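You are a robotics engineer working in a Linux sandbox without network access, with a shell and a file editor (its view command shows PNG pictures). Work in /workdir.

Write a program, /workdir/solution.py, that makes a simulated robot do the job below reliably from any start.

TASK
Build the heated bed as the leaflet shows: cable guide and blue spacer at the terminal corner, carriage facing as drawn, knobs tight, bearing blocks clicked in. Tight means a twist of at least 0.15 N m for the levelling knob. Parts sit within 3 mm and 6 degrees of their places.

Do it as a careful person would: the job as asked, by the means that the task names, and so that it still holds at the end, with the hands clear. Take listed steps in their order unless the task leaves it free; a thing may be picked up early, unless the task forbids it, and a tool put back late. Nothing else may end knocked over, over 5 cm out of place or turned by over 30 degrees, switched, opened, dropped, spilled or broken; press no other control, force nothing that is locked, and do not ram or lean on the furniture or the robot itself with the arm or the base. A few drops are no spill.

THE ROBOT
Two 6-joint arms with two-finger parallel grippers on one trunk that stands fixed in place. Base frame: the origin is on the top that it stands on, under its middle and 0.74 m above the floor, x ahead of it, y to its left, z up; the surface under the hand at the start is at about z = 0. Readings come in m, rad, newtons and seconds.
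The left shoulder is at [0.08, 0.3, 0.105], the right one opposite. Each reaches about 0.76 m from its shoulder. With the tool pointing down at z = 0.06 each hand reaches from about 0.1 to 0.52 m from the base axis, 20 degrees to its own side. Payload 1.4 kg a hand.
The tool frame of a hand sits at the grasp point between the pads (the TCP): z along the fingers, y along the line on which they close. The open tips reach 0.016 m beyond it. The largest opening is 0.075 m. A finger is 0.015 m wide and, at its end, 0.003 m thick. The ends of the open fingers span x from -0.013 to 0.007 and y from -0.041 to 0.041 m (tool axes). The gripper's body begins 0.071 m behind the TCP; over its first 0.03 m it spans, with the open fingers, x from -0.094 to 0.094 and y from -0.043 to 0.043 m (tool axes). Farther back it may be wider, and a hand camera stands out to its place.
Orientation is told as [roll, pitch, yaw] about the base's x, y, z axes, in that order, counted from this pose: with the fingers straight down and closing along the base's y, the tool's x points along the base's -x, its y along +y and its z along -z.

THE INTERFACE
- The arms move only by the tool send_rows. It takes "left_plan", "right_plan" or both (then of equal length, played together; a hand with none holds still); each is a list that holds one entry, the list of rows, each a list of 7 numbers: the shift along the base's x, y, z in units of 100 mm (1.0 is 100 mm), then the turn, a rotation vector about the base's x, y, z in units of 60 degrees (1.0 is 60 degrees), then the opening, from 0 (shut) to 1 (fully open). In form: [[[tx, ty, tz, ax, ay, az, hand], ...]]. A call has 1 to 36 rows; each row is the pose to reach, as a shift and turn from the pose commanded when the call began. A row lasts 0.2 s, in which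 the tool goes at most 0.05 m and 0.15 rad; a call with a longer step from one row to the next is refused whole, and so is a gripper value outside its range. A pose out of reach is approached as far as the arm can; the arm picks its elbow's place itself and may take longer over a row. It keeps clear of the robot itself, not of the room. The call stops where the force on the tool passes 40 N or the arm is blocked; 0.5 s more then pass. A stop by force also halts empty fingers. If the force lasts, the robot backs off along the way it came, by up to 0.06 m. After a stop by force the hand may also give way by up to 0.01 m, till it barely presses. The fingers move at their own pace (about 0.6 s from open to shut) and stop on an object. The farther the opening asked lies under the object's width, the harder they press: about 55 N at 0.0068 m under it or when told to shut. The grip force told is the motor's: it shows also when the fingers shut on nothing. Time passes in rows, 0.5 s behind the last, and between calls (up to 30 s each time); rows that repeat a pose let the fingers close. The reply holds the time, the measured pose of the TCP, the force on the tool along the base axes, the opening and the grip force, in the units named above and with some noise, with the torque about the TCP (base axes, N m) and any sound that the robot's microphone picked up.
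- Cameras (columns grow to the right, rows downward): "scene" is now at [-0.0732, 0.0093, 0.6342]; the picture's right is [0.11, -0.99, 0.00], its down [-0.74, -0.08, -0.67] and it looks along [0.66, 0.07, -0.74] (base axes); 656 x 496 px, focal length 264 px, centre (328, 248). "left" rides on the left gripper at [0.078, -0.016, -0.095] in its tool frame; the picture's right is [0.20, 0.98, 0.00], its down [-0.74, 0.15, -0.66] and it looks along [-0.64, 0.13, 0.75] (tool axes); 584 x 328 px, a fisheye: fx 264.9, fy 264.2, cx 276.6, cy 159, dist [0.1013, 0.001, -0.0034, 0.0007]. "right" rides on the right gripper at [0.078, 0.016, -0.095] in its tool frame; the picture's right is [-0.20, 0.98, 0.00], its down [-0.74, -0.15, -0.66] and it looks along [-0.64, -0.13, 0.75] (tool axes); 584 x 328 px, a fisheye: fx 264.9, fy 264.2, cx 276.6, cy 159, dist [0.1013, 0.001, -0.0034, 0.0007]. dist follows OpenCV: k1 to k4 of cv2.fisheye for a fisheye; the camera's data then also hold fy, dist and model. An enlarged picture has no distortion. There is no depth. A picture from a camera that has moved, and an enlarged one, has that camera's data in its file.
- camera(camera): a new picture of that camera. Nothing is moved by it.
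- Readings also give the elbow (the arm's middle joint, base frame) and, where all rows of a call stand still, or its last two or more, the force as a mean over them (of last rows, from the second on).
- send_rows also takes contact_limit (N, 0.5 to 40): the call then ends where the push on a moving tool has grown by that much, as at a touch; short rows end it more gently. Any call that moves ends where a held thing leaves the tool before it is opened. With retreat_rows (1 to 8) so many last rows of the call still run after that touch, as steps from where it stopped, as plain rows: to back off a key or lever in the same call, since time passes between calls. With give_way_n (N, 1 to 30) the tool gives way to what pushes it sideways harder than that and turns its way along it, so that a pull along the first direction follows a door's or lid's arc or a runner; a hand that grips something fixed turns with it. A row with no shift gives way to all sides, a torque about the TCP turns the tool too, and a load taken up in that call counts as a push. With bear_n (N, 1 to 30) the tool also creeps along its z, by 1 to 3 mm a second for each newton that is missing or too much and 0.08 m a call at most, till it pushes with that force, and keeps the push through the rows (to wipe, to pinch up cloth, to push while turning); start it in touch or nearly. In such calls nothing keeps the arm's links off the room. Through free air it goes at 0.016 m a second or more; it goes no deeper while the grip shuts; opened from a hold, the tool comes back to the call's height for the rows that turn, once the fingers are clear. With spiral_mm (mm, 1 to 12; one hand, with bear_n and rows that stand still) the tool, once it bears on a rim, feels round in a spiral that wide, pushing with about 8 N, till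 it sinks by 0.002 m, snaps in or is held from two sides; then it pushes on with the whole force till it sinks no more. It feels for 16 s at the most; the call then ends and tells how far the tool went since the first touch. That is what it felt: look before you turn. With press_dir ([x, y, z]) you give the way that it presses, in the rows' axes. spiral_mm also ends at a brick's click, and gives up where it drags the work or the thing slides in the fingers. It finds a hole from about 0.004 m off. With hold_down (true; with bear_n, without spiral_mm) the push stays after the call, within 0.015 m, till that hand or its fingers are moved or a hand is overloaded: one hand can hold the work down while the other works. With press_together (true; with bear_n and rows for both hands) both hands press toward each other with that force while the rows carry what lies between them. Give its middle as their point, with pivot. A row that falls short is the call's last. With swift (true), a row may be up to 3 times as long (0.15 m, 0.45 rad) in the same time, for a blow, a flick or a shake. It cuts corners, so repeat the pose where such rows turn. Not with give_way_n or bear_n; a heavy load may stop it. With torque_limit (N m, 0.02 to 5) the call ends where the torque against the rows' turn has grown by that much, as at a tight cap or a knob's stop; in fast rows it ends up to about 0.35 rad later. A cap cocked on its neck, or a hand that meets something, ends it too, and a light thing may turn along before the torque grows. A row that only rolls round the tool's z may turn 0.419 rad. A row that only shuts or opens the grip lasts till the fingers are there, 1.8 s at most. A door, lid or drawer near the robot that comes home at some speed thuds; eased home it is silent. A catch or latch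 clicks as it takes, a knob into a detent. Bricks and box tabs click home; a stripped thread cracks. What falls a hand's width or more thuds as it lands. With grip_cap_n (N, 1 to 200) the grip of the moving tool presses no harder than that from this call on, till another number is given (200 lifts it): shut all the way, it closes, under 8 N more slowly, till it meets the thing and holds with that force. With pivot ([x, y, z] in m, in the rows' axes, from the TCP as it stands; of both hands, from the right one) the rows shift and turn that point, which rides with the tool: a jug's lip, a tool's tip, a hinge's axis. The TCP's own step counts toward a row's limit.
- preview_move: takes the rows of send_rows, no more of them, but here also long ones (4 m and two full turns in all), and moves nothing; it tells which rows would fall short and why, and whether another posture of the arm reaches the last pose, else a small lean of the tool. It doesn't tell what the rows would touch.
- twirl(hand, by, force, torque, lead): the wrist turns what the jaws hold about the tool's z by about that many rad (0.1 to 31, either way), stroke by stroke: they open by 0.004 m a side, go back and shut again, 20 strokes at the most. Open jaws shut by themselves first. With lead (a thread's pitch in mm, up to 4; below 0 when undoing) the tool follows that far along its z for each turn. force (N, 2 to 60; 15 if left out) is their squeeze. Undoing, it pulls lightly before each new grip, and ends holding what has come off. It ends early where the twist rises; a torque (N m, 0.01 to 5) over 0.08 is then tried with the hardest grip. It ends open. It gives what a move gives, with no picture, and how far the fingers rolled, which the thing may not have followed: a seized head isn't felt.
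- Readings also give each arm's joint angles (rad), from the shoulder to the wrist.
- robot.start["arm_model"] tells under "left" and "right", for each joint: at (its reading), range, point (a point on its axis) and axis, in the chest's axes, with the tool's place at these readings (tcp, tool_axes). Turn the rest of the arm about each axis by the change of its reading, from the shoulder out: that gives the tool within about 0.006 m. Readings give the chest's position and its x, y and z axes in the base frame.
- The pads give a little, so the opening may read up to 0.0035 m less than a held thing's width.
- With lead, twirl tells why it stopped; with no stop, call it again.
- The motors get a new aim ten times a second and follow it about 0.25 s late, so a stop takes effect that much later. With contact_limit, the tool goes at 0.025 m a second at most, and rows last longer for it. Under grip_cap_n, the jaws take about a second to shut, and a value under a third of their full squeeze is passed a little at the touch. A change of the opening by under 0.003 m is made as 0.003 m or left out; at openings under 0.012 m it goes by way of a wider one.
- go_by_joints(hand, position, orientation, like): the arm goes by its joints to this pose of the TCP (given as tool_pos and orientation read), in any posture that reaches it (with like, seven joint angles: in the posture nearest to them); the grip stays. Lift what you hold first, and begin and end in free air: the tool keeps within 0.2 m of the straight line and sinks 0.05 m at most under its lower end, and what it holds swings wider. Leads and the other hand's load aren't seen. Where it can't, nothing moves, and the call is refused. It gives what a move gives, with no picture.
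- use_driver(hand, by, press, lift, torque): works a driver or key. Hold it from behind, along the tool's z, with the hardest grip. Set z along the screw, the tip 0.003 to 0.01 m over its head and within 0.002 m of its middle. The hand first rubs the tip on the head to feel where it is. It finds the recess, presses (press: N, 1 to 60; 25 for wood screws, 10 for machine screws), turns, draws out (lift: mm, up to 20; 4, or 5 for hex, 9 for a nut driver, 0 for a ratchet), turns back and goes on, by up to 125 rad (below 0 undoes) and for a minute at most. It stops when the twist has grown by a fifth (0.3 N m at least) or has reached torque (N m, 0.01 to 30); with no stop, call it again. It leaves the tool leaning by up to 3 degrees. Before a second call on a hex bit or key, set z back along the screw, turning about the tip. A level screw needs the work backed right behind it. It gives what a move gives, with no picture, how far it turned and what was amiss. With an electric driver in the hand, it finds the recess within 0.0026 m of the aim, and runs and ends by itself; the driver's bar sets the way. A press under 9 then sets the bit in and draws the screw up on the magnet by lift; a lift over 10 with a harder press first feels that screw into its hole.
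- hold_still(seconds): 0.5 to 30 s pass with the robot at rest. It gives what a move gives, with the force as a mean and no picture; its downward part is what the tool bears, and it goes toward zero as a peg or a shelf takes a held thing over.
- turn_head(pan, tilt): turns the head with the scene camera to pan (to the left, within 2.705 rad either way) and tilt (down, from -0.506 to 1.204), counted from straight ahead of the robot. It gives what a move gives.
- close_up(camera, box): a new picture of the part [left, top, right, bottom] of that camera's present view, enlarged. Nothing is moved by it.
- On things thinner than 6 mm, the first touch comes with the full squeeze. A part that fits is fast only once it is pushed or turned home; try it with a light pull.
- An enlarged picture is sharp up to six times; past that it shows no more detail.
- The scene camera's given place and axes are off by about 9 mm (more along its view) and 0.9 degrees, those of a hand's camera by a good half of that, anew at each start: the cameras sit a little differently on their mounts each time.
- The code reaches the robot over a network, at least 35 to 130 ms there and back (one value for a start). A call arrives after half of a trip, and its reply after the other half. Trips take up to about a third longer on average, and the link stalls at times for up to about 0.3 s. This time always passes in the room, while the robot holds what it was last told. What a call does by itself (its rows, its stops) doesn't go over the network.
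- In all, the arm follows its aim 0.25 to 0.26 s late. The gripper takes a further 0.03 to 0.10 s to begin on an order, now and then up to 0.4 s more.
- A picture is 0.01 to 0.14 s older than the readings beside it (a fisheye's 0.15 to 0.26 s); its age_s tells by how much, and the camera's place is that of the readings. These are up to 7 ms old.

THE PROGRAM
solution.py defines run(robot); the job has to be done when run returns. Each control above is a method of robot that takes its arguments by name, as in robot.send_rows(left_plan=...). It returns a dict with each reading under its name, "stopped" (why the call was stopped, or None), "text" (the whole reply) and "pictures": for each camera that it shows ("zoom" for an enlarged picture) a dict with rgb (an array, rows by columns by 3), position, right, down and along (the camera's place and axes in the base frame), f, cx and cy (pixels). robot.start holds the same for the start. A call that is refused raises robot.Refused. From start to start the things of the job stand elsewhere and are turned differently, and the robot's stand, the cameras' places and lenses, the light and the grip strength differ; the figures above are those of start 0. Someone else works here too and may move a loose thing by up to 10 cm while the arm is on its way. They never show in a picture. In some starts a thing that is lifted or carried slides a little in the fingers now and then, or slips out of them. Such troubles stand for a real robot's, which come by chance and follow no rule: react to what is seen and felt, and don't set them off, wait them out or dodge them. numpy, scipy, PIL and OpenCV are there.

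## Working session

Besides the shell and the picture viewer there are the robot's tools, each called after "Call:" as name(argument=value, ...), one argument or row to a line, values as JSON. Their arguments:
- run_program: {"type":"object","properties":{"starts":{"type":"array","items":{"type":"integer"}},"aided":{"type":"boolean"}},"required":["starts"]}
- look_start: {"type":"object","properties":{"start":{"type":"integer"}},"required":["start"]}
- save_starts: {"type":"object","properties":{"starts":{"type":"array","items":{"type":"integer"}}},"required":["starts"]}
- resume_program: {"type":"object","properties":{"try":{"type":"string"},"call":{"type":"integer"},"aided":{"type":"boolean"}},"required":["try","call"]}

Start 0 reads:
time: 0.0
left_tool_pos: [0.3986, 0.2944, 0.1254]
left_orientation: [-0.014, 0.007, 0.002]
left_contact_force: [0.2, 0.1, 0.0]
left_ft_torque: [-0.04, -0.02, 0.03]
left_gripper_width: 0.075
left_finger_force: 0.0
left_joint angles: [0.009, 0.442, 0.0, 1.283, 1.424, 1.557, 0.01]
left_elbow: [0.1928, 0.299, 0.3441]
right_tool_pos: [0.3974, -0.2953, 0.1247]
right_orientation: [0.011, 0.038, 0.005]
right_contact_force: [1.2, -0.3, 0.6]
right_ft_torque: [-0.01, 0.04, 0.0]
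right_gripper_width: 0.075
right_finger_force: 0.1
right_joint angles: [0.009, 0.469, 0.0, 1.251, 1.459, 1.56, 0.003]
right_elbow: [0.199, -0.2989, 0.3411]
chest position: [-0.0, 0.0001, 0.1048]
chest axes: [[1.0, 0.0, 0.0], [0.0, 1.0, 0.0], [0.0, 0.0, 1.0]]
head pan, tilt: [0.106, 0.84]
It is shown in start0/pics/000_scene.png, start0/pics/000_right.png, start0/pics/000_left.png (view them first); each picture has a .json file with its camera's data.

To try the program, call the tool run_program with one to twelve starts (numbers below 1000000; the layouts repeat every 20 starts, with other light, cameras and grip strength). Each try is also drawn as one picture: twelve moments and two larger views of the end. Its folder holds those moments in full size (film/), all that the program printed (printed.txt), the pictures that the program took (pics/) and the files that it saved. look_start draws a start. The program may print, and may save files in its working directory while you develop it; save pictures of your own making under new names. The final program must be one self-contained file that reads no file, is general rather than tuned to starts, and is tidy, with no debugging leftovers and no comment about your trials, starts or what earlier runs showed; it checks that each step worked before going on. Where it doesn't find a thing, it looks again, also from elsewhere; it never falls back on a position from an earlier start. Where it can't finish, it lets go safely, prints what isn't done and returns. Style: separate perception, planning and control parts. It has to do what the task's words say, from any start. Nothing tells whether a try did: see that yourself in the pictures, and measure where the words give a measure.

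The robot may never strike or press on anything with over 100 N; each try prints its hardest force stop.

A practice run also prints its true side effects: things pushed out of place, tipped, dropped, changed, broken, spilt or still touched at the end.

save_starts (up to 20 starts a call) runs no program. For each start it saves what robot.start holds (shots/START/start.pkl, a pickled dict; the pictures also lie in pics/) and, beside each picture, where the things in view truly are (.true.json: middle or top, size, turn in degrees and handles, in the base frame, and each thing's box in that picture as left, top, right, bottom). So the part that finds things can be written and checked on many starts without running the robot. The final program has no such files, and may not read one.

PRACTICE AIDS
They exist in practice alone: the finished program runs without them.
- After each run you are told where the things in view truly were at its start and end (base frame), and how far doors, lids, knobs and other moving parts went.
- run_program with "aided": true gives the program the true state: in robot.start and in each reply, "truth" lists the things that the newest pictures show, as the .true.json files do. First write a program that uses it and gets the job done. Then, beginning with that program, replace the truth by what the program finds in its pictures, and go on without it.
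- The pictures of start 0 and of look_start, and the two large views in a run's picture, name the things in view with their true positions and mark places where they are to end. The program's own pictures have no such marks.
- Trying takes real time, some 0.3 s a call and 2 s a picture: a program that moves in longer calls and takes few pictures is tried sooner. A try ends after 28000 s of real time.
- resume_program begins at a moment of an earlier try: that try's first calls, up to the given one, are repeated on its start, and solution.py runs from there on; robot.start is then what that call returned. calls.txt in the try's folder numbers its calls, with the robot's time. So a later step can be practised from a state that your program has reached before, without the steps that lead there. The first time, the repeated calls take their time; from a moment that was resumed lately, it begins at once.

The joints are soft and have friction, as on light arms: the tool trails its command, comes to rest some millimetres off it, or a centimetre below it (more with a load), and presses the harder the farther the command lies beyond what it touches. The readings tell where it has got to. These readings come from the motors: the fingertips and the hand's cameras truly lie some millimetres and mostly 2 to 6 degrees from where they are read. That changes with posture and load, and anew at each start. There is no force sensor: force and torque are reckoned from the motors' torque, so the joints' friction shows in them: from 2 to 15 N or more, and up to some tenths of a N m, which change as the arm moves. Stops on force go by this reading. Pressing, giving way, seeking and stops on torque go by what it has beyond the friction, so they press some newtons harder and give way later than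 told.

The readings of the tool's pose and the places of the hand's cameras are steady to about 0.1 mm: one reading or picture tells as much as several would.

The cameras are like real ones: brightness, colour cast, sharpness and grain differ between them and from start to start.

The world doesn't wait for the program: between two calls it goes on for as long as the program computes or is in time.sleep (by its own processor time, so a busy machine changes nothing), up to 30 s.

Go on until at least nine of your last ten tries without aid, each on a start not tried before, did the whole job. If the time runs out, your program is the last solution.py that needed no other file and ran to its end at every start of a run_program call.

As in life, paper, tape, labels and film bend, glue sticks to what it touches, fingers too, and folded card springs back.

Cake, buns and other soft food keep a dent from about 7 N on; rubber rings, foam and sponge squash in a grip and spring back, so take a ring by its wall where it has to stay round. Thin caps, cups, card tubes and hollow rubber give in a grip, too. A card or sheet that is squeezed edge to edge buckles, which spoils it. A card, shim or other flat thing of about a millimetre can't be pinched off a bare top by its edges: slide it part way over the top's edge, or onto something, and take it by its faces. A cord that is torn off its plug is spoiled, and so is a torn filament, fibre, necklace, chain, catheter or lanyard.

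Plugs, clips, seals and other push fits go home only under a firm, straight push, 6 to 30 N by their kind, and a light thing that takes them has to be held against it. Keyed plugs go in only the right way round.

```bash
cd /workdir; ls -laR . | head -60; cat start0/pics/*.json; nproc; free -g; python3 -c "import cv2, scipy, numpy; print(cv2.__version__, scipy.__version__, numpy.__version__)"; pip list 2>/dev/null
```

```text
.:
total 16
drwxr-xr-x  4 agent agent 4096 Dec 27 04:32 .
drwxr-xr-x 22 root  root  4096 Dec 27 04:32 ..
drwxr-xr-x  2 agent agent 4096 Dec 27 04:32 pics
drwxr-xr-x  3 agent agent 4096 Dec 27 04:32 start0

./pics:
total 8
drwxr-xr-x 2 agent agent 4096 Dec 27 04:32 .
drwxr-xr-x 4 agent agent 4096 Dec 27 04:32 ..

./start0:
total 12
drwxr-xr-x 3 agent agent 4096 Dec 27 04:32 .
drwxr-xr-x 4 agent agent 4096 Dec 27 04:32 ..
drwxr-xr-x 2 agent agent 4096 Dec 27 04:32 pics

./start0/pics:
total 1004
drwxr-xr-x 2 agent agent   4096 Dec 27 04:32 .
drwxr-xr-x 3 agent agent   4096 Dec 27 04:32 ..
-rw-r--r-- 1 agent agent    272 Jan  1  1970 000_left.json
-rw-r--r-- 1 agent agent 283013 Jan  1  1970 000_left.png
-rw-r--r-- 1 agent agent    274 Jan  1  1970 000_right.json
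-rw-r--r-- 1 agent agent 247083 Jan  1  1970 000_right.png
-rw-r--r-- 1 agent agent    198 Jan  1  1970 000_scene.json
-rw-r--r-- 1 agent agent 469527 Jan  1  1970 000_scene.png
{"position": [0.3205, 0.2793, 0.2212], "right": [-0.2053, 0.9786, -0.013], "down": [0.7419, 0.1644, 0.6501], "along": [0.6383, 0.1238, -0.7598], "f": 264.9, "cx": 276.6, "cy": 159.0, "fy": 264.2, "dist": [0.1013, 0.001, -0.0034, 0.0007], "model": "fisheye", "age_s": 0.22}{"position": [0.3235, -0.2809, 0.2232], "right": [0.1971, 0.9804, 0.0018], "down": [0.7627, -0.1545, 0.628], "along": [0.6159, -0.1224, -0.7783], "f": 264.9, "cx": 276.6, "cy": 159.0, "fy": 264.2, "dist": [0.1013, 0.001, -0.0034, 0.0007], "model": "fisheye", "age_s": 0.232}{"position": [-0.0732, 0.0093, 0.6342], "right": [0.107, -0.9943, 0.0], "down": [-0.7401, -0.0797, -0.6678], "along": [0.6639, 0.0715, -0.7444], "f": 263.5, "cx": 328.0, "cy": 248.0, "age_s": 0.045}2
               total        used        free      shared  buff/cache   available
Mem:               3           0           3           0           0           3
Swap:              0           0           0
4.12.0 1.16.1 2.3.5
```

View /workdir/start0/pics/000_scene.png

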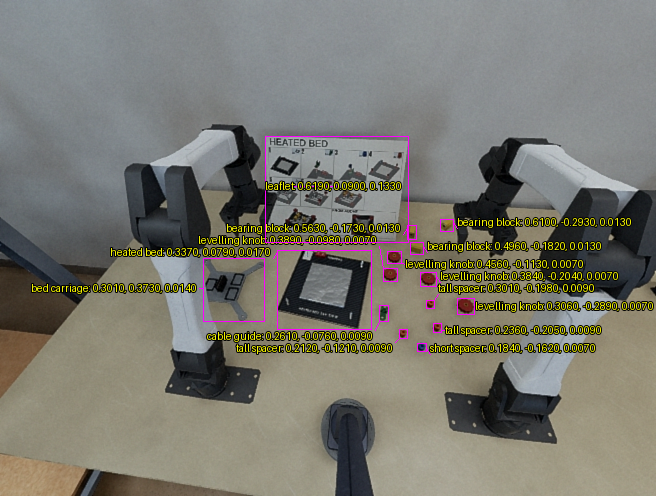

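View /workdir/start0/pics/000_right.png

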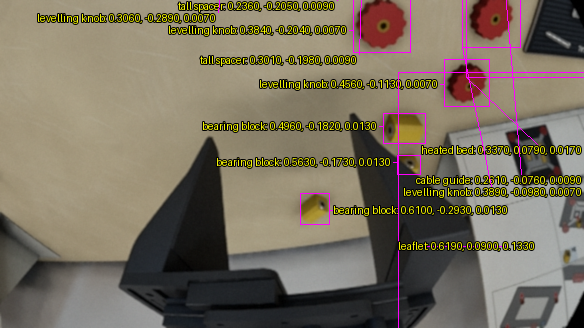

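View /workdir/start0/pics/000_left.png

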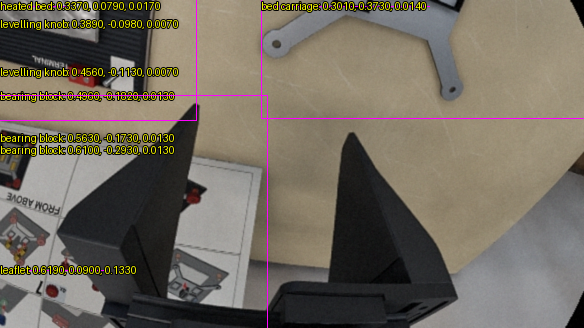

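Call:
save_starts(
  starts=[0,1,2,3,4,5,6,7,8,9,10,11,12,13,14,15,16,17,18,19],
)

```text
shots/0: start.pkl, pics/000_scene.true.json, pics/000_right.true.json, pics/000_left.true.json
shots/1: start.pkl, pics/000_scene.true.json, pics/000_right.true.json, pics/000_left.true.json
shots/2: start.pkl, pics/000_scene.true.json, pics/000_right.true.json, pics/000_left.true.json
shots/3: start.pkl, pics/000_scene.true.json, pics/000_right.true.json, pics/000_left.true.json
shots/4: start.pkl, pics/000_scene.true.json, pics/000_right.true.json, pics/000_left.true.json
shots/5: start.pkl, pics/000_scene.true.json, pics/000_right.true.json, pics/000_left.true.json
shots/6: start.pkl, pics/000_scene.true.json, pics/000_right.true.json, pics/000_left.true.json
shots/7: start.pkl, pics/000_scene.true.json, pics/000_right.true.json, pics/000_left.true.json
shots/8: start.pkl, pics/000_scene.true.json, pics/000_right.true.json, pics/000_left.true.json
shots/9: start.pkl, pics/000_scene.true.json, pics/000_right.true.json, pics/000_left.true.json
shots/10: start.pkl, pics/000_scene.true.json, pics/000_right.true.json, pics/000_left.true.json
shots/11: start.pkl, pics/000_scene.true.json, pics/000_right.true.json, pics/000_left.true.json
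shots/12: start.pkl, pics/000_scene.true.json, pics/000_right.true.json, pics/000_left.true.json
shots/13: start.pkl, pics/000_scene.true.json, pics/000_right.true.json, pics/000_left.true.json
shots/14: start.pkl, pics/000_scene.true.json, pics/000_right.true.json, pics/000_left.true.json
shots/15: start.pkl, pics/000_scene.true.json, pics/000_right.true.json, pics/000_left.true.json
shots/16: start.pkl, pics/000_scene.true.json, pics/000_right.true.json, pics/000_left.true.json
shots/17: start.pkl, pics/000_scene.true.json, pics/000_right.true.json, pics/000_left.true.json
shots/18: start.pkl, pics/000_scene.true.json, pics/000_right.true.json, pics/000_left.true.json
shots/19: start.pkl, pics/000_scene.true.json, pics/000_right.true.json, pics/000_left.true.json
```

```bash
cd /workdir; cat > solution.py <<'EOF'
import numpy as np, pickle
from PIL import Image
def run(robot):
    s = robot.start
    print({k:(v if k not in ('pictures',) else list(v)) for k,v in s.items()})
    for i,box in enumerate([[260,130,415,245],[262,140,340,200],[335,140,413,200],[262,180,340,240],[335,180,413,240],[270,240,380,335],[195,250,275,330],[370,210,490,360],[365,295,445,360]]):
        r = robot.close_up(camera="scene", box=box)
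        p = r["pictures"]["zoom"]
        print(r["text"], {k:v for k,v in p.items() if k!='rgb'}, p['rgb'].shape)
        Image.fromarray(p["rgb"]).save(f"z{i}.png")
EOF
```

```text
(no output)
```

Call:
run_program(
  starts=[0],
  aided=true,
)

```text
start 0: the program ran to its end; ended at 3 s after 9 calls; force stops 0; side effects: none; picture: runs/002_start0/film.png
truly, at the start (base frame, m): heated bed middle [0.337, 0.079, 0.017], turned -98.0 degrees; cable guide middle [0.261, -0.076, 0.009], turned -102.0 degrees; short spacer middle [0.184, -0.162, 0.007], turned -26.0 degrees; tall spacer middle [0.236, -0.205, 0.009], turned 34.0 degrees; tall spacer middle [0.212, -0.121, 0.009], turned -67.0 degrees; tall spacer middle [0.301, -0.198, 0.009], turned 10.0 degrees; bed carriage middle [0.301, 0.373, 0.014], turned 91.0 degrees; levelling knob middle [0.306, -0.289, 0.007], turned -72.0 degrees; levelling knob middle [0.456, -0.113, 0.007], turned -100.0 degrees; levelling knob middle [0.389, -0.098, 0.007], turned -151.0 degrees; levelling knob middle [0.384, -0.204, 0.007], turned 29.0 degrees; bearing block middle [0.496, -0.182, 0.013], turned 165.0 degrees; bearing block middle [0.563, -0.173, 0.013], turned 79.0 degrees; bearing block middle [0.61, -0.293, 0.013], turned 43.0 degrees; leaflet middle [0.619, 0.09, 0.133], turned -90.0 degrees
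truly, at the end (base frame, m): heated bed middle [0.337, 0.079, 0.017], turned -98.0 degrees; cable guide middle [0.261, -0.076, 0.009], turned -102.0 degrees; short spacer middle [0.184, -0.162, 0.007], turned -26.0 degrees; tall spacer middle [0.236, -0.205, 0.009], turned 34.0 degrees; tall spacer middle [0.212, -0.121, 0.009], turned -67.0 degrees; tall spacer middle [0.301, -0.198, 0.009], turned 10.0 degrees; bed carriage middle [0.301, 0.373, 0.014], turned 91.0 degrees; levelling knob middle [0.306, -0.289, 0.007], turned -72.0 degrees; levelling knob middle [0.456, -0.113, 0.007], turned -100.0 degrees; levelling knob middle [0.389, -0.098, 0.007], turned -151.0 degrees; levelling knob middle [0.384, -0.204, 0.007], turned 29.0 degrees; bearing block middle [0.496, -0.182, 0.013], turned 165.0 degrees; bearing block middle [0.563, -0.173, 0.013], turned 79.0 degrees; bearing block middle [0.61, -0.293, 0.013], turned 43.0 degrees; leaflet middle [0.619, 0.09, 0.133], turned -90.0 degrees
]), 'along': array([ 0.6639,  0.0715, -0.7444]), 'f': 1115.1, 'cx': 287.8, 'cy': 504.1, 'age_s': 0.049} (496, 656, 3)
8.27 times; it has an f, cx and cy of its own {'position': array([-0.0732,  0.0093,  0.6342]), 'right': array([ 0.107 , -0.9943,  0.    ]), 'down': array([-0.7401, -0.0797, -0.6678]), 'along': array([ 0.6639,  0.0715, -0.7444]), 'f': 2178.1, 'cx': 551.2, 'cy': 892.8, 'age_s': 0.03} (496, 656, 3)
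8.27 times; it has an f, cx and cy of its own {'position': array([-0.0732,  0.0093,  0.6342]), 'right': array([ 0.107 , -0.9943,  0.    ]), 'down': array([-0.7401, -0.0797, -0.6678]), 'along': array([ 0.6639,  0.0715, -0.7444]), 'f': 2178.1, 'cx': -52.3, 'cy': 892.8, 'age_s': 0.049} (496, 656, 3)
8.27 times; it has an f, cx and cy of its own {'position': array([-0.0732,  0.0093,  0.6342]), 'right': array([ 0.107 , -0.9943,  0.    ]), 'down': array([-0.7401, -0.0797, -0.6678]), 'along': array([ 0.6639,  0.0715, -0.7444]), 'f': 2178.1, 'cx': 551.2, 'cy': 562.1, 'age_s': 0.044} (496, 656, 3)
8.27 times; it has an f, cx and cy of its own {'position': array([-0.0732,  0.0093,  0.6342]), 'right': array([ 0.107 , -0.9943,  0.    ]), 'down': array([-0.7401, -0.0797, -0.6678]), 'along': array([ 0.6639,  0.0715, -0.7444]), 'f': 2178.1, 'cx': -52.3, 'cy': 562.1, 'age_s': 0.033} (496, 656, 3)
5.22 times; it has an f, cx and cy of its own {'position': array([-0.0732,  0.0093,  0.6342]), 'right': array([ 0.107 , -0.9943,  0.    ]), 'down': array([-0.7401, -0.0797, -0.6678]), 'along': array([ 0.6639,  0.0715, -0.7444]), 'f': 1375.6, 'cx': 343.7, 'cy': 41.8, 'age_s': 0.051} (496, 656, 3)
6.20 times; it has an f, cx and cy of its own {'position': array([-0.0732,  0.0093,  0.6342]), 'right': array([ 0.107 , -0.9943,  0.    ]), 'down': array([-0.7401, -0.0797, -0.6678]), 'along': array([ 0.6639,  0.0715, -0.7444]), 'f': 1633.6, 'cx': 904.6, 'cy': -12.4, 'age_s': 0.037} (496, 656, 3)
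3.31 times; it has an f, cx and cy of its own {'position': array([-0.0732,  0.0093,  0.6342]), 'right': array([ 0.107 , -0.9943,  0.    ]), 'down': array([-0.7401, -0.0797, -0.6678]), 'along': array([ 0.6639,  0.0715, -0.7444]), 'f': 871.2, 'cx': -9.3, 'cy': 125.7, 'age_s': 0.042} (496, 656, 3)
7.63 times; it has an f, cx and cy of its own {'position': array([-0.0732,  0.0093,  0.6342]), 'right': array([ 0.107 , -0.9943,  0.    ]), 'down': array([-0.7401, -0.0797, -0.6678]), 'along': array([ 0.6639,  0.0715, -0.7444]), 'f': 2010.5, 'cx': -259.6, 'cy': -358.6, 'age_s': 0.021} (496, 656, 3)
```

```bash
cd /workdir; ls -R runs | head -60; head -c 7000 runs/002_start0/printed.txt; echo; cat shots/0/pics/000_scene.true.json
```

```text
runs:
002_start0

runs/002_start0:
calls.txt
film
film.png
pics
printed.txt
solution.py
z0.png
z1.png
z2.png
z3.png
z4.png
z5.png
z6.png
z7.png
z8.png

runs/002_start0/film:
00_0s.png
01_0s.png
02_0s.png
03_0s.png
04_0s.png
05_0s.png
06_3s.png
07_3s.png
08_3s.png
09_3s.png
10_3s.png
11_3s.png

runs/002_start0/pics:
000_left.json
000_left.png
000_right.json
000_right.png
000_scene.json
000_scene.png
001_zoom.json
001_zoom.png
002_zoom.json
002_zoom.png
003_zoom.json
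003_zoom.png
004_zoom.json
004_zoom.png
005_zoom.json
005_zoom.png
006_zoom.json
006_zoom.png
007_zoom.json
007_zoom.png
008_zoom.json
008_zoom.png
009_zoom.json
009_zoom.png
{'stopped': None, 'text': 'time: 0.0\nleft_tool_pos: [0.3986, 0.2944, 0.1254]\nleft_orientation: [-0.014, 0.007, 0.002]\nleft_contact_force: [0.2, 0.1, 0.0]\nleft_ft_torque: [-0.04, -0.02, 0.03]\nleft_gripper_width: 0.075\nleft_finger_force: 0.0\nleft_joint angles: [0.009, 0.442, 0.0, 1.283, 1.424, 1.557, 0.01]\nleft_elbow: [0.1928, 0.299, 0.3441]\nright_tool_pos: [0.3974, -0.2953, 0.1247]\nright_orientation: [0.011, 0.038, 0.005]\nright_contact_force: [1.2, -0.3, 0.6]\nright_ft_torque: [-0.01, 0.04, 0.0]\nright_gripper_width: 0.075\nright_finger_force: 0.1\nright_joint angles: [0.009, 0.469, 0.0, 1.251, 1.459, 1.56, 0.003]\nright_elbow: [0.199, -0.2989, 0.3411]\nchest position: [-0.0, 0.0001, 0.1048]\nchest axes: [[1.0, 0.0, 0.0], [0.0, 1.0, 0.0], [0.0, 0.0, 1.0]]\nhead pan, tilt: [0.106, 0.84]', 'time': 0.0, 'left_tool_pos': [0.3986, 0.2944, 0.1254], 'left_orientation': [-0.014, 0.007, 0.002], 'left_contact_force': [0.2, 0.1, 0.0], 'left_ft_torque': [-0.04, -0.02, 0.03], 'left_gripper_width': 0.075, 'left_finger_force': 0.0, 'left_joint angles': [0.009, 0.442, 0.0, 1.283, 1.424, 1.557, 0.01], 'left_elbow': [0.1928, 0.299, 0.3441], 'right_tool_pos': [0.3974, -0.2953, 0.1247], 'right_orientation': [0.011, 0.038, 0.005], 'right_contact_force': [1.2, -0.3, 0.6], 'right_ft_torque': [-0.01, 0.04, 0.0], 'right_gripper_width': 0.075, 'right_finger_force': 0.1, 'right_joint angles': [0.009, 0.469, 0.0, 1.251, 1.459, 1.56, 0.003], 'right_elbow': [0.199, -0.2989, 0.3411], 'chest position': [-0.0, 0.0001, 0.1048], 'chest axes': [[1.0, 0.0, 0.0], [0.0, 1.0, 0.0], [0.0, 0.0, 1.0]], 'head pan, tilt': [0.106, 0.84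], 'truth': [{'name': 'heated bed', 'centre': [0.337, 0.079, 0.017], 'size': [0.22, 0.22, 0.034], 'yaw': -98.0, 'tilt': 0, 'foot_top_z': [0.0, 0.034]}, {'name': 'cable guide', 'centre': [0.261, -0.076, 0.009], 'size': [0.018, 0.035, 0.017], 'yaw': -102.0, 'tilt': 0, 'foot_top_z': [0.0, 0.017]}, {'name': 'short spacer', 'centre': [0.184, -0.162, 0.007], 'size': [0.016, 0.015, 0.014], 'yaw': -26.0, 'tilt': 0, 'foot_top_z': [0.0, 0.014]}, {'name': 'tall spacer', 'centre': [0.236, -0.205, 0.009], 'size': [0.016, 0.015, 0.018], 'yaw': 34.0, 'tilt': 0, 'foot_top_z': [0.0, 0.018]}, {'name': 'tall spacer', 'centre': [0.212, -0.121, 0.009], 'size': [0.016, 0.015, 0.018], 'yaw': -67.0, 'tilt': 0, 'foot_top_z': [0.0, 0.018]}, {'name': 'tall spacer', 'centre': [0.301, -0.198, 0.009], 'size': [0.016, 0.015, 0.018], 'yaw': 10.0, 'tilt': 0, 'foot_top_z': [0.0, 0.018]}, {'name': 'bed carriage', 'centre': [0.301, 0.373, 0.014], 'size': [0.194, 0.194, 0.028], 'yaw': 91.0, 'tilt': 0, 'foot_top_z': [0.0, 0.028]}, {'name': 'levelling knob', 'centre': [0.306, -0.289, 0.007], 'size': [0.04, 0.04, 0.013], 'yaw': -72.0, 'tilt': 0, 'foot_top_z': [0.0, 0.013]}, {'name': 'levelling knob', 'centre': [0.456, -0.113, 0.007], 'size': [0.04, 0.04, 0.013], 'yaw': -100.0, 'tilt': 0, 'foot_top_z': [0.0, 0.013]}, {'name': 'levelling knob', 'centre': [0.389, -0.098, 0.007], 'size': [0.04, 0.04, 0.013], 'yaw': -151.0, 'tilt': 0, 'foot_top_z': [0.0, 0.013]}, {'name': 'levelling knob', 'centre': [0.384, -0.204, 0.007], 'size': [0.04, 0.04, 0.013], 'yaw': 29.0, 'tilt': 0, 'foot_top_z': [0.0, 0.013]}, {'name': 'bearing block', 'centre': [0.496, -0.182, 0.013], 'size': [0.022, 0.032, 0.026], 'yaw': 165.0, 'tilt': 0, 'foot_top_z': [0.0, 0.026]}, {'name': 'bearing block', 'centre': [0.563, -0.173, 0.013], 'size': [0.022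, 0.032, 0.026], 'yaw': 79.0, 'tilt': 0, 'foot_top_z': [0.0, 0.026]}, {'name': 'bearing block', 'centre': [0.61, -0.293, 0.013], 'size': [0.022, 0.032, 0.026], 'yaw': 43.0, 'tilt': 0, 'foot_top_z': [0.0, 0.026]}, {'name': 'leaflet', 'centre': [0.619, 0.09, 0.133], 'size': [0.42, 0.193, 0.265], 'yaw': -90.0, 'tilt': 0, 'foot_top_z': [0.0, 0.265]}], 'pictures': ['scene', 'right', 'left'], 'arm_model': {'left': {'at': [0.00908, 0.44192, 0.0, 1.28317, 1.42367, 1.55736, 0.01117], 'range': [[-2.58309, 3.01942], [-1.53589, 2.05949], [0.0, 0.0], [0.03491, 3.05433], [-1.53589, 1.53589], [0.03491, 3.10669], [-2.05949, 2.05949]], 'point': [[0.06, 0.3, -0.0409], [0.08, 0.2998, 0.0], [0.08, 0.2998, 0.0], [0.1929, 0.2988, 0.2387], [0.4442, 0.2965, 0.2603], [0.4832, 0.2962, 0.186], [0.4434, 0.296, 0.151]], 'axis': [[0.0, 0.0, -1.0], [0.0091, 1.0, 0.0], [0.0, 0.0, 0.0], [0.0091, 1.0, 0.0], [0.0091, 1.0, 0.0], [0.9999, -0.0091, -0.0072], [0.0073, 0.0134, 0.9999]], 'slides': [False, False, False, False, False, False, False], 'tcp': [0.3985, 0.2942, 0.0204], 'tool_axes': [[-1.0, -0.002, 0.0073], [-0.0021, 0.9999, -0.0134], [-0.0073, -0.0134, -0.9999]]}, 'right': {'at': [0.00855, 0.46897, 0.0, 1.25192, 1.45857, 1.5605, 0.00279], 'range': [[-2.58309, 3.01942], [-1.53589, 2.05949], [0.0, 0.0], [0.03491, 3.05433], [-1.53589, 1.53589], [0.03491, 3.10669], [-2.05949, 2.05949]], 'point': [[0.06, -0.3, -0.0409], [0.08, -0.2998, 0.0], [0.08, -0.2998, 0.0], [0.1993, -0.2988, 0.2355], [0.4505, -0.2967, 0.2582], [0.4872, -0.2964, 0.1828], [0.4464, -0.2964, 0.149]], 'axis': [[0.0, 0.0, 1.0], [-0.0085, 1.0, 0.0], [0.0, 0.0, 0.0], [-0.0085, 1.0, 0.0], [-0.0085, 1.0, 0.0], [-0.9992, -0.0085, 0.0379], [-0.038, 0.0099, -0.9992]], 'slides': [False, False, False, False, False, False, False], 'tcp': [0.3974, -0.2953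, 0.0198], 'tool_axes': [[-0.9993, -0.0057, 0.0379], [-0.0053, 0.9999, 0.0101], [-0.038, 0.0099, -0.9992]]}}}
4.23 times; it has an f, cx and cy of its own {'position': array([-0.0732,  0.0093,  0.6342]), 'right': array([ 0.107 , -0.9943,  0.    ]), 'down': array([-0.7401, -0.0797, -0.6678]), 'along': array([ 0.6639,  0.0715, -0.7444]), 'f': 1115.1, 'cx': 287.8, 'cy': 504.1, 'age_s': 0.049} (496, 656, 3)
8.27 times; it has an f, cx and cy of its own {'position': array([-0.0732,  0.0093,  0.6342]), 'right': array([ 0.107 , -0.9943,  0.    ]), 'down': array([-0.7401, -0.0797, -0.6678]), 'along': array([ 0.6639,  0.0715, -0.7444]), 'f': 2178.1, 'cx': 551.2, 'cy': 892.8, 'age_s': 0.03} (496, 656, 3)
8.27 times; it has an f, cx and cy of its own {'position': array([-0.0732,  0.0093,  0.6342]), 'right': array([ 0.107 , -0.9943,  0.    ]), 'down': array([-0.7401, -0.0797, -0.6678]), 'along': array([ 0.6639,  0.0715, -0.7444]), 'f': 2178.1, 'cx': -52.3, 'cy': 892.8, 'age_s': 0.049} (496, 656, 3)
8.27 times; it has an f, cx and cy of its own {'position': array([-0.0732,  0.0093,  0.6342]), 'right': array([ 0.107 , -0.9943,  0.    ]), 'down': array([-0.7401, -0.0797, -0.6678]), 'along': array([ 0.6639,  0.0715, -0.7444]), 'f': 2178.1, 'cx': 551.2, 'cy': 562.1, 'age_s': 0.044} (496, 656, 3)
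8.27 times; it has an f, cx and cy of its own {'position': array([-0.0732,  0.0093,  0.6342]), 'right': array([ 0.107 , -0.9943,  0.    ]), 'down': array([-0.7401, -0.0797, -0.6678]), 'along': array([ 0.6639,  0.0715, -0.7444]), 'f': 2178.1, 'cx': -52.3, 'cy': 562.1, 'age_s': 0.033} (496, 656, 3)
5.22 times; it has an f, cx and cy of its own {'position': array([-0.0732,  0.0093,  0.6342]), 'right': array([ 0.107 , -0.9943,  0.    ]), 'down': array([-0.7401
{"time_s": 0.0, "things": [{"name": "heated bed", "centre": [0.337, 0.079, 0.017], "size": [0.22, 0.22, 0.034], "yaw": -98.0, "tilt": 0, "foot_top_z": [0.0, 0.034], "box": [277, 250, 371, 329]}, {"name": "cable guide", "centre": [0.261, -0.076, 0.009], "size": [0.018, 0.035, 0.017], "yaw": -102.0, "tilt": 0, "foot_top_z": [0.0, 0.017], "box": [379, 305, 388, 321]}, {"name": "short spacer", "centre": [0.184, -0.162, 0.007], "size": [0.016, 0.015, 0.014], "yaw": -26.0, "tilt": 0, "foot_top_z": [0.0, 0.014], "box": [417, 343, 426, 351]}, {"name": "tall spacer", "centre": [0.236, -0.205, 0.009], "size": [0.016, 0.015, 0.018], "yaw": 34.0, "tilt": 0, "foot_top_z": [0.0, 0.018], "box": [433, 323, 441, 332]}, {"name": "tall spacer", "centre": [0.212, -0.121, 0.009], "size": [0.016, 0.015, 0.018], "yaw": -67.0, "tilt": 0, "foot_top_z": [0.0, 0.018], "box": [399, 329, 407, 338]}, {"name": "tall spacer", "centre": [0.301, -0.198, 0.009], "size": [0.016, 0.015, 0.018], "yaw": 10.0, "tilt": 0, "foot_top_z": [0.0, 0.018], "box": [426, 300, 434, 308]}, {"name": "bed carriage", "centre": [0.301, 0.373, 0.014], "size": [0.194, 0.194, 0.028], "yaw": 91.0, "tilt": 0, "foot_top_z": [0.0, 0.028], "box": [203, 258, 264, 321]}, {"name": "levelling knob", "centre": [0.306, -0.289, 0.007], "size": [0.04, 0.04, 0.013], "yaw": -72.0, "tilt": 0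, "foot_top_z": [0.0, 0.013], "box": [457, 298, 474, 314]}, {"name": "levelling knob", "centre": [0.456, -0.113, 0.007], "size": [0.04, 0.04, 0.013], "yaw": -100.0, "tilt": 0, "foot_top_z": [0.0, 0.013], "box": [387, 251, 401, 263]}, {"name": "levelling knob", "centre": [0.389, -0.098, 0.007], "size": [0.04, 0.04, 0.013], "yaw": -151.0, "tilt": 0, "foot_top_z": [0.0, 0.013], "box": [383, 268, 397, 281]}, {"name": "levelling knob", "centre": [0.384, -0.204, 0.007], "size": [0.04, 0.04, 0.013], "yaw": 29.0, "tilt": 0, "foot_top_z": [0.0, 0.013], "box": [420, 272, 436, 286]}, {"name": "bearing block", "centre": [0.496, -0.182, 0.013], "size": [0.022, 0.032, 0.026], "yaw": 165.0, "tilt": 0, "foot_top_z": [0.0, 0.026], "box": [410, 242, 423, 254]}, {"name": "bearing block", "centre": [0.563, -0.173, 0.013], "size": [0.022, 0.032, 0.026], "yaw": 79.0, "tilt": 0, "foot_top_z": [0.0, 0.026], "box": [407, 225, 416, 239]}, {"name": "bearing block", "centre": [0.61, -0.293, 0.013], "size": [0.022, 0.032, 0.026], "yaw": 43.0, "tilt": 0, "foot_top_z": [0.0, 0.026], "box": [440, 219, 453, 231]}, {"name": "leaflet", "centre": [0.619, 0.09, 0.133], "size": [0.42, 0.193, 0.265], "yaw": -90.0, "tilt": 0, "foot_top_z": [0.0, 0.265], "box": [265, 136, 408, 242]}]}
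```

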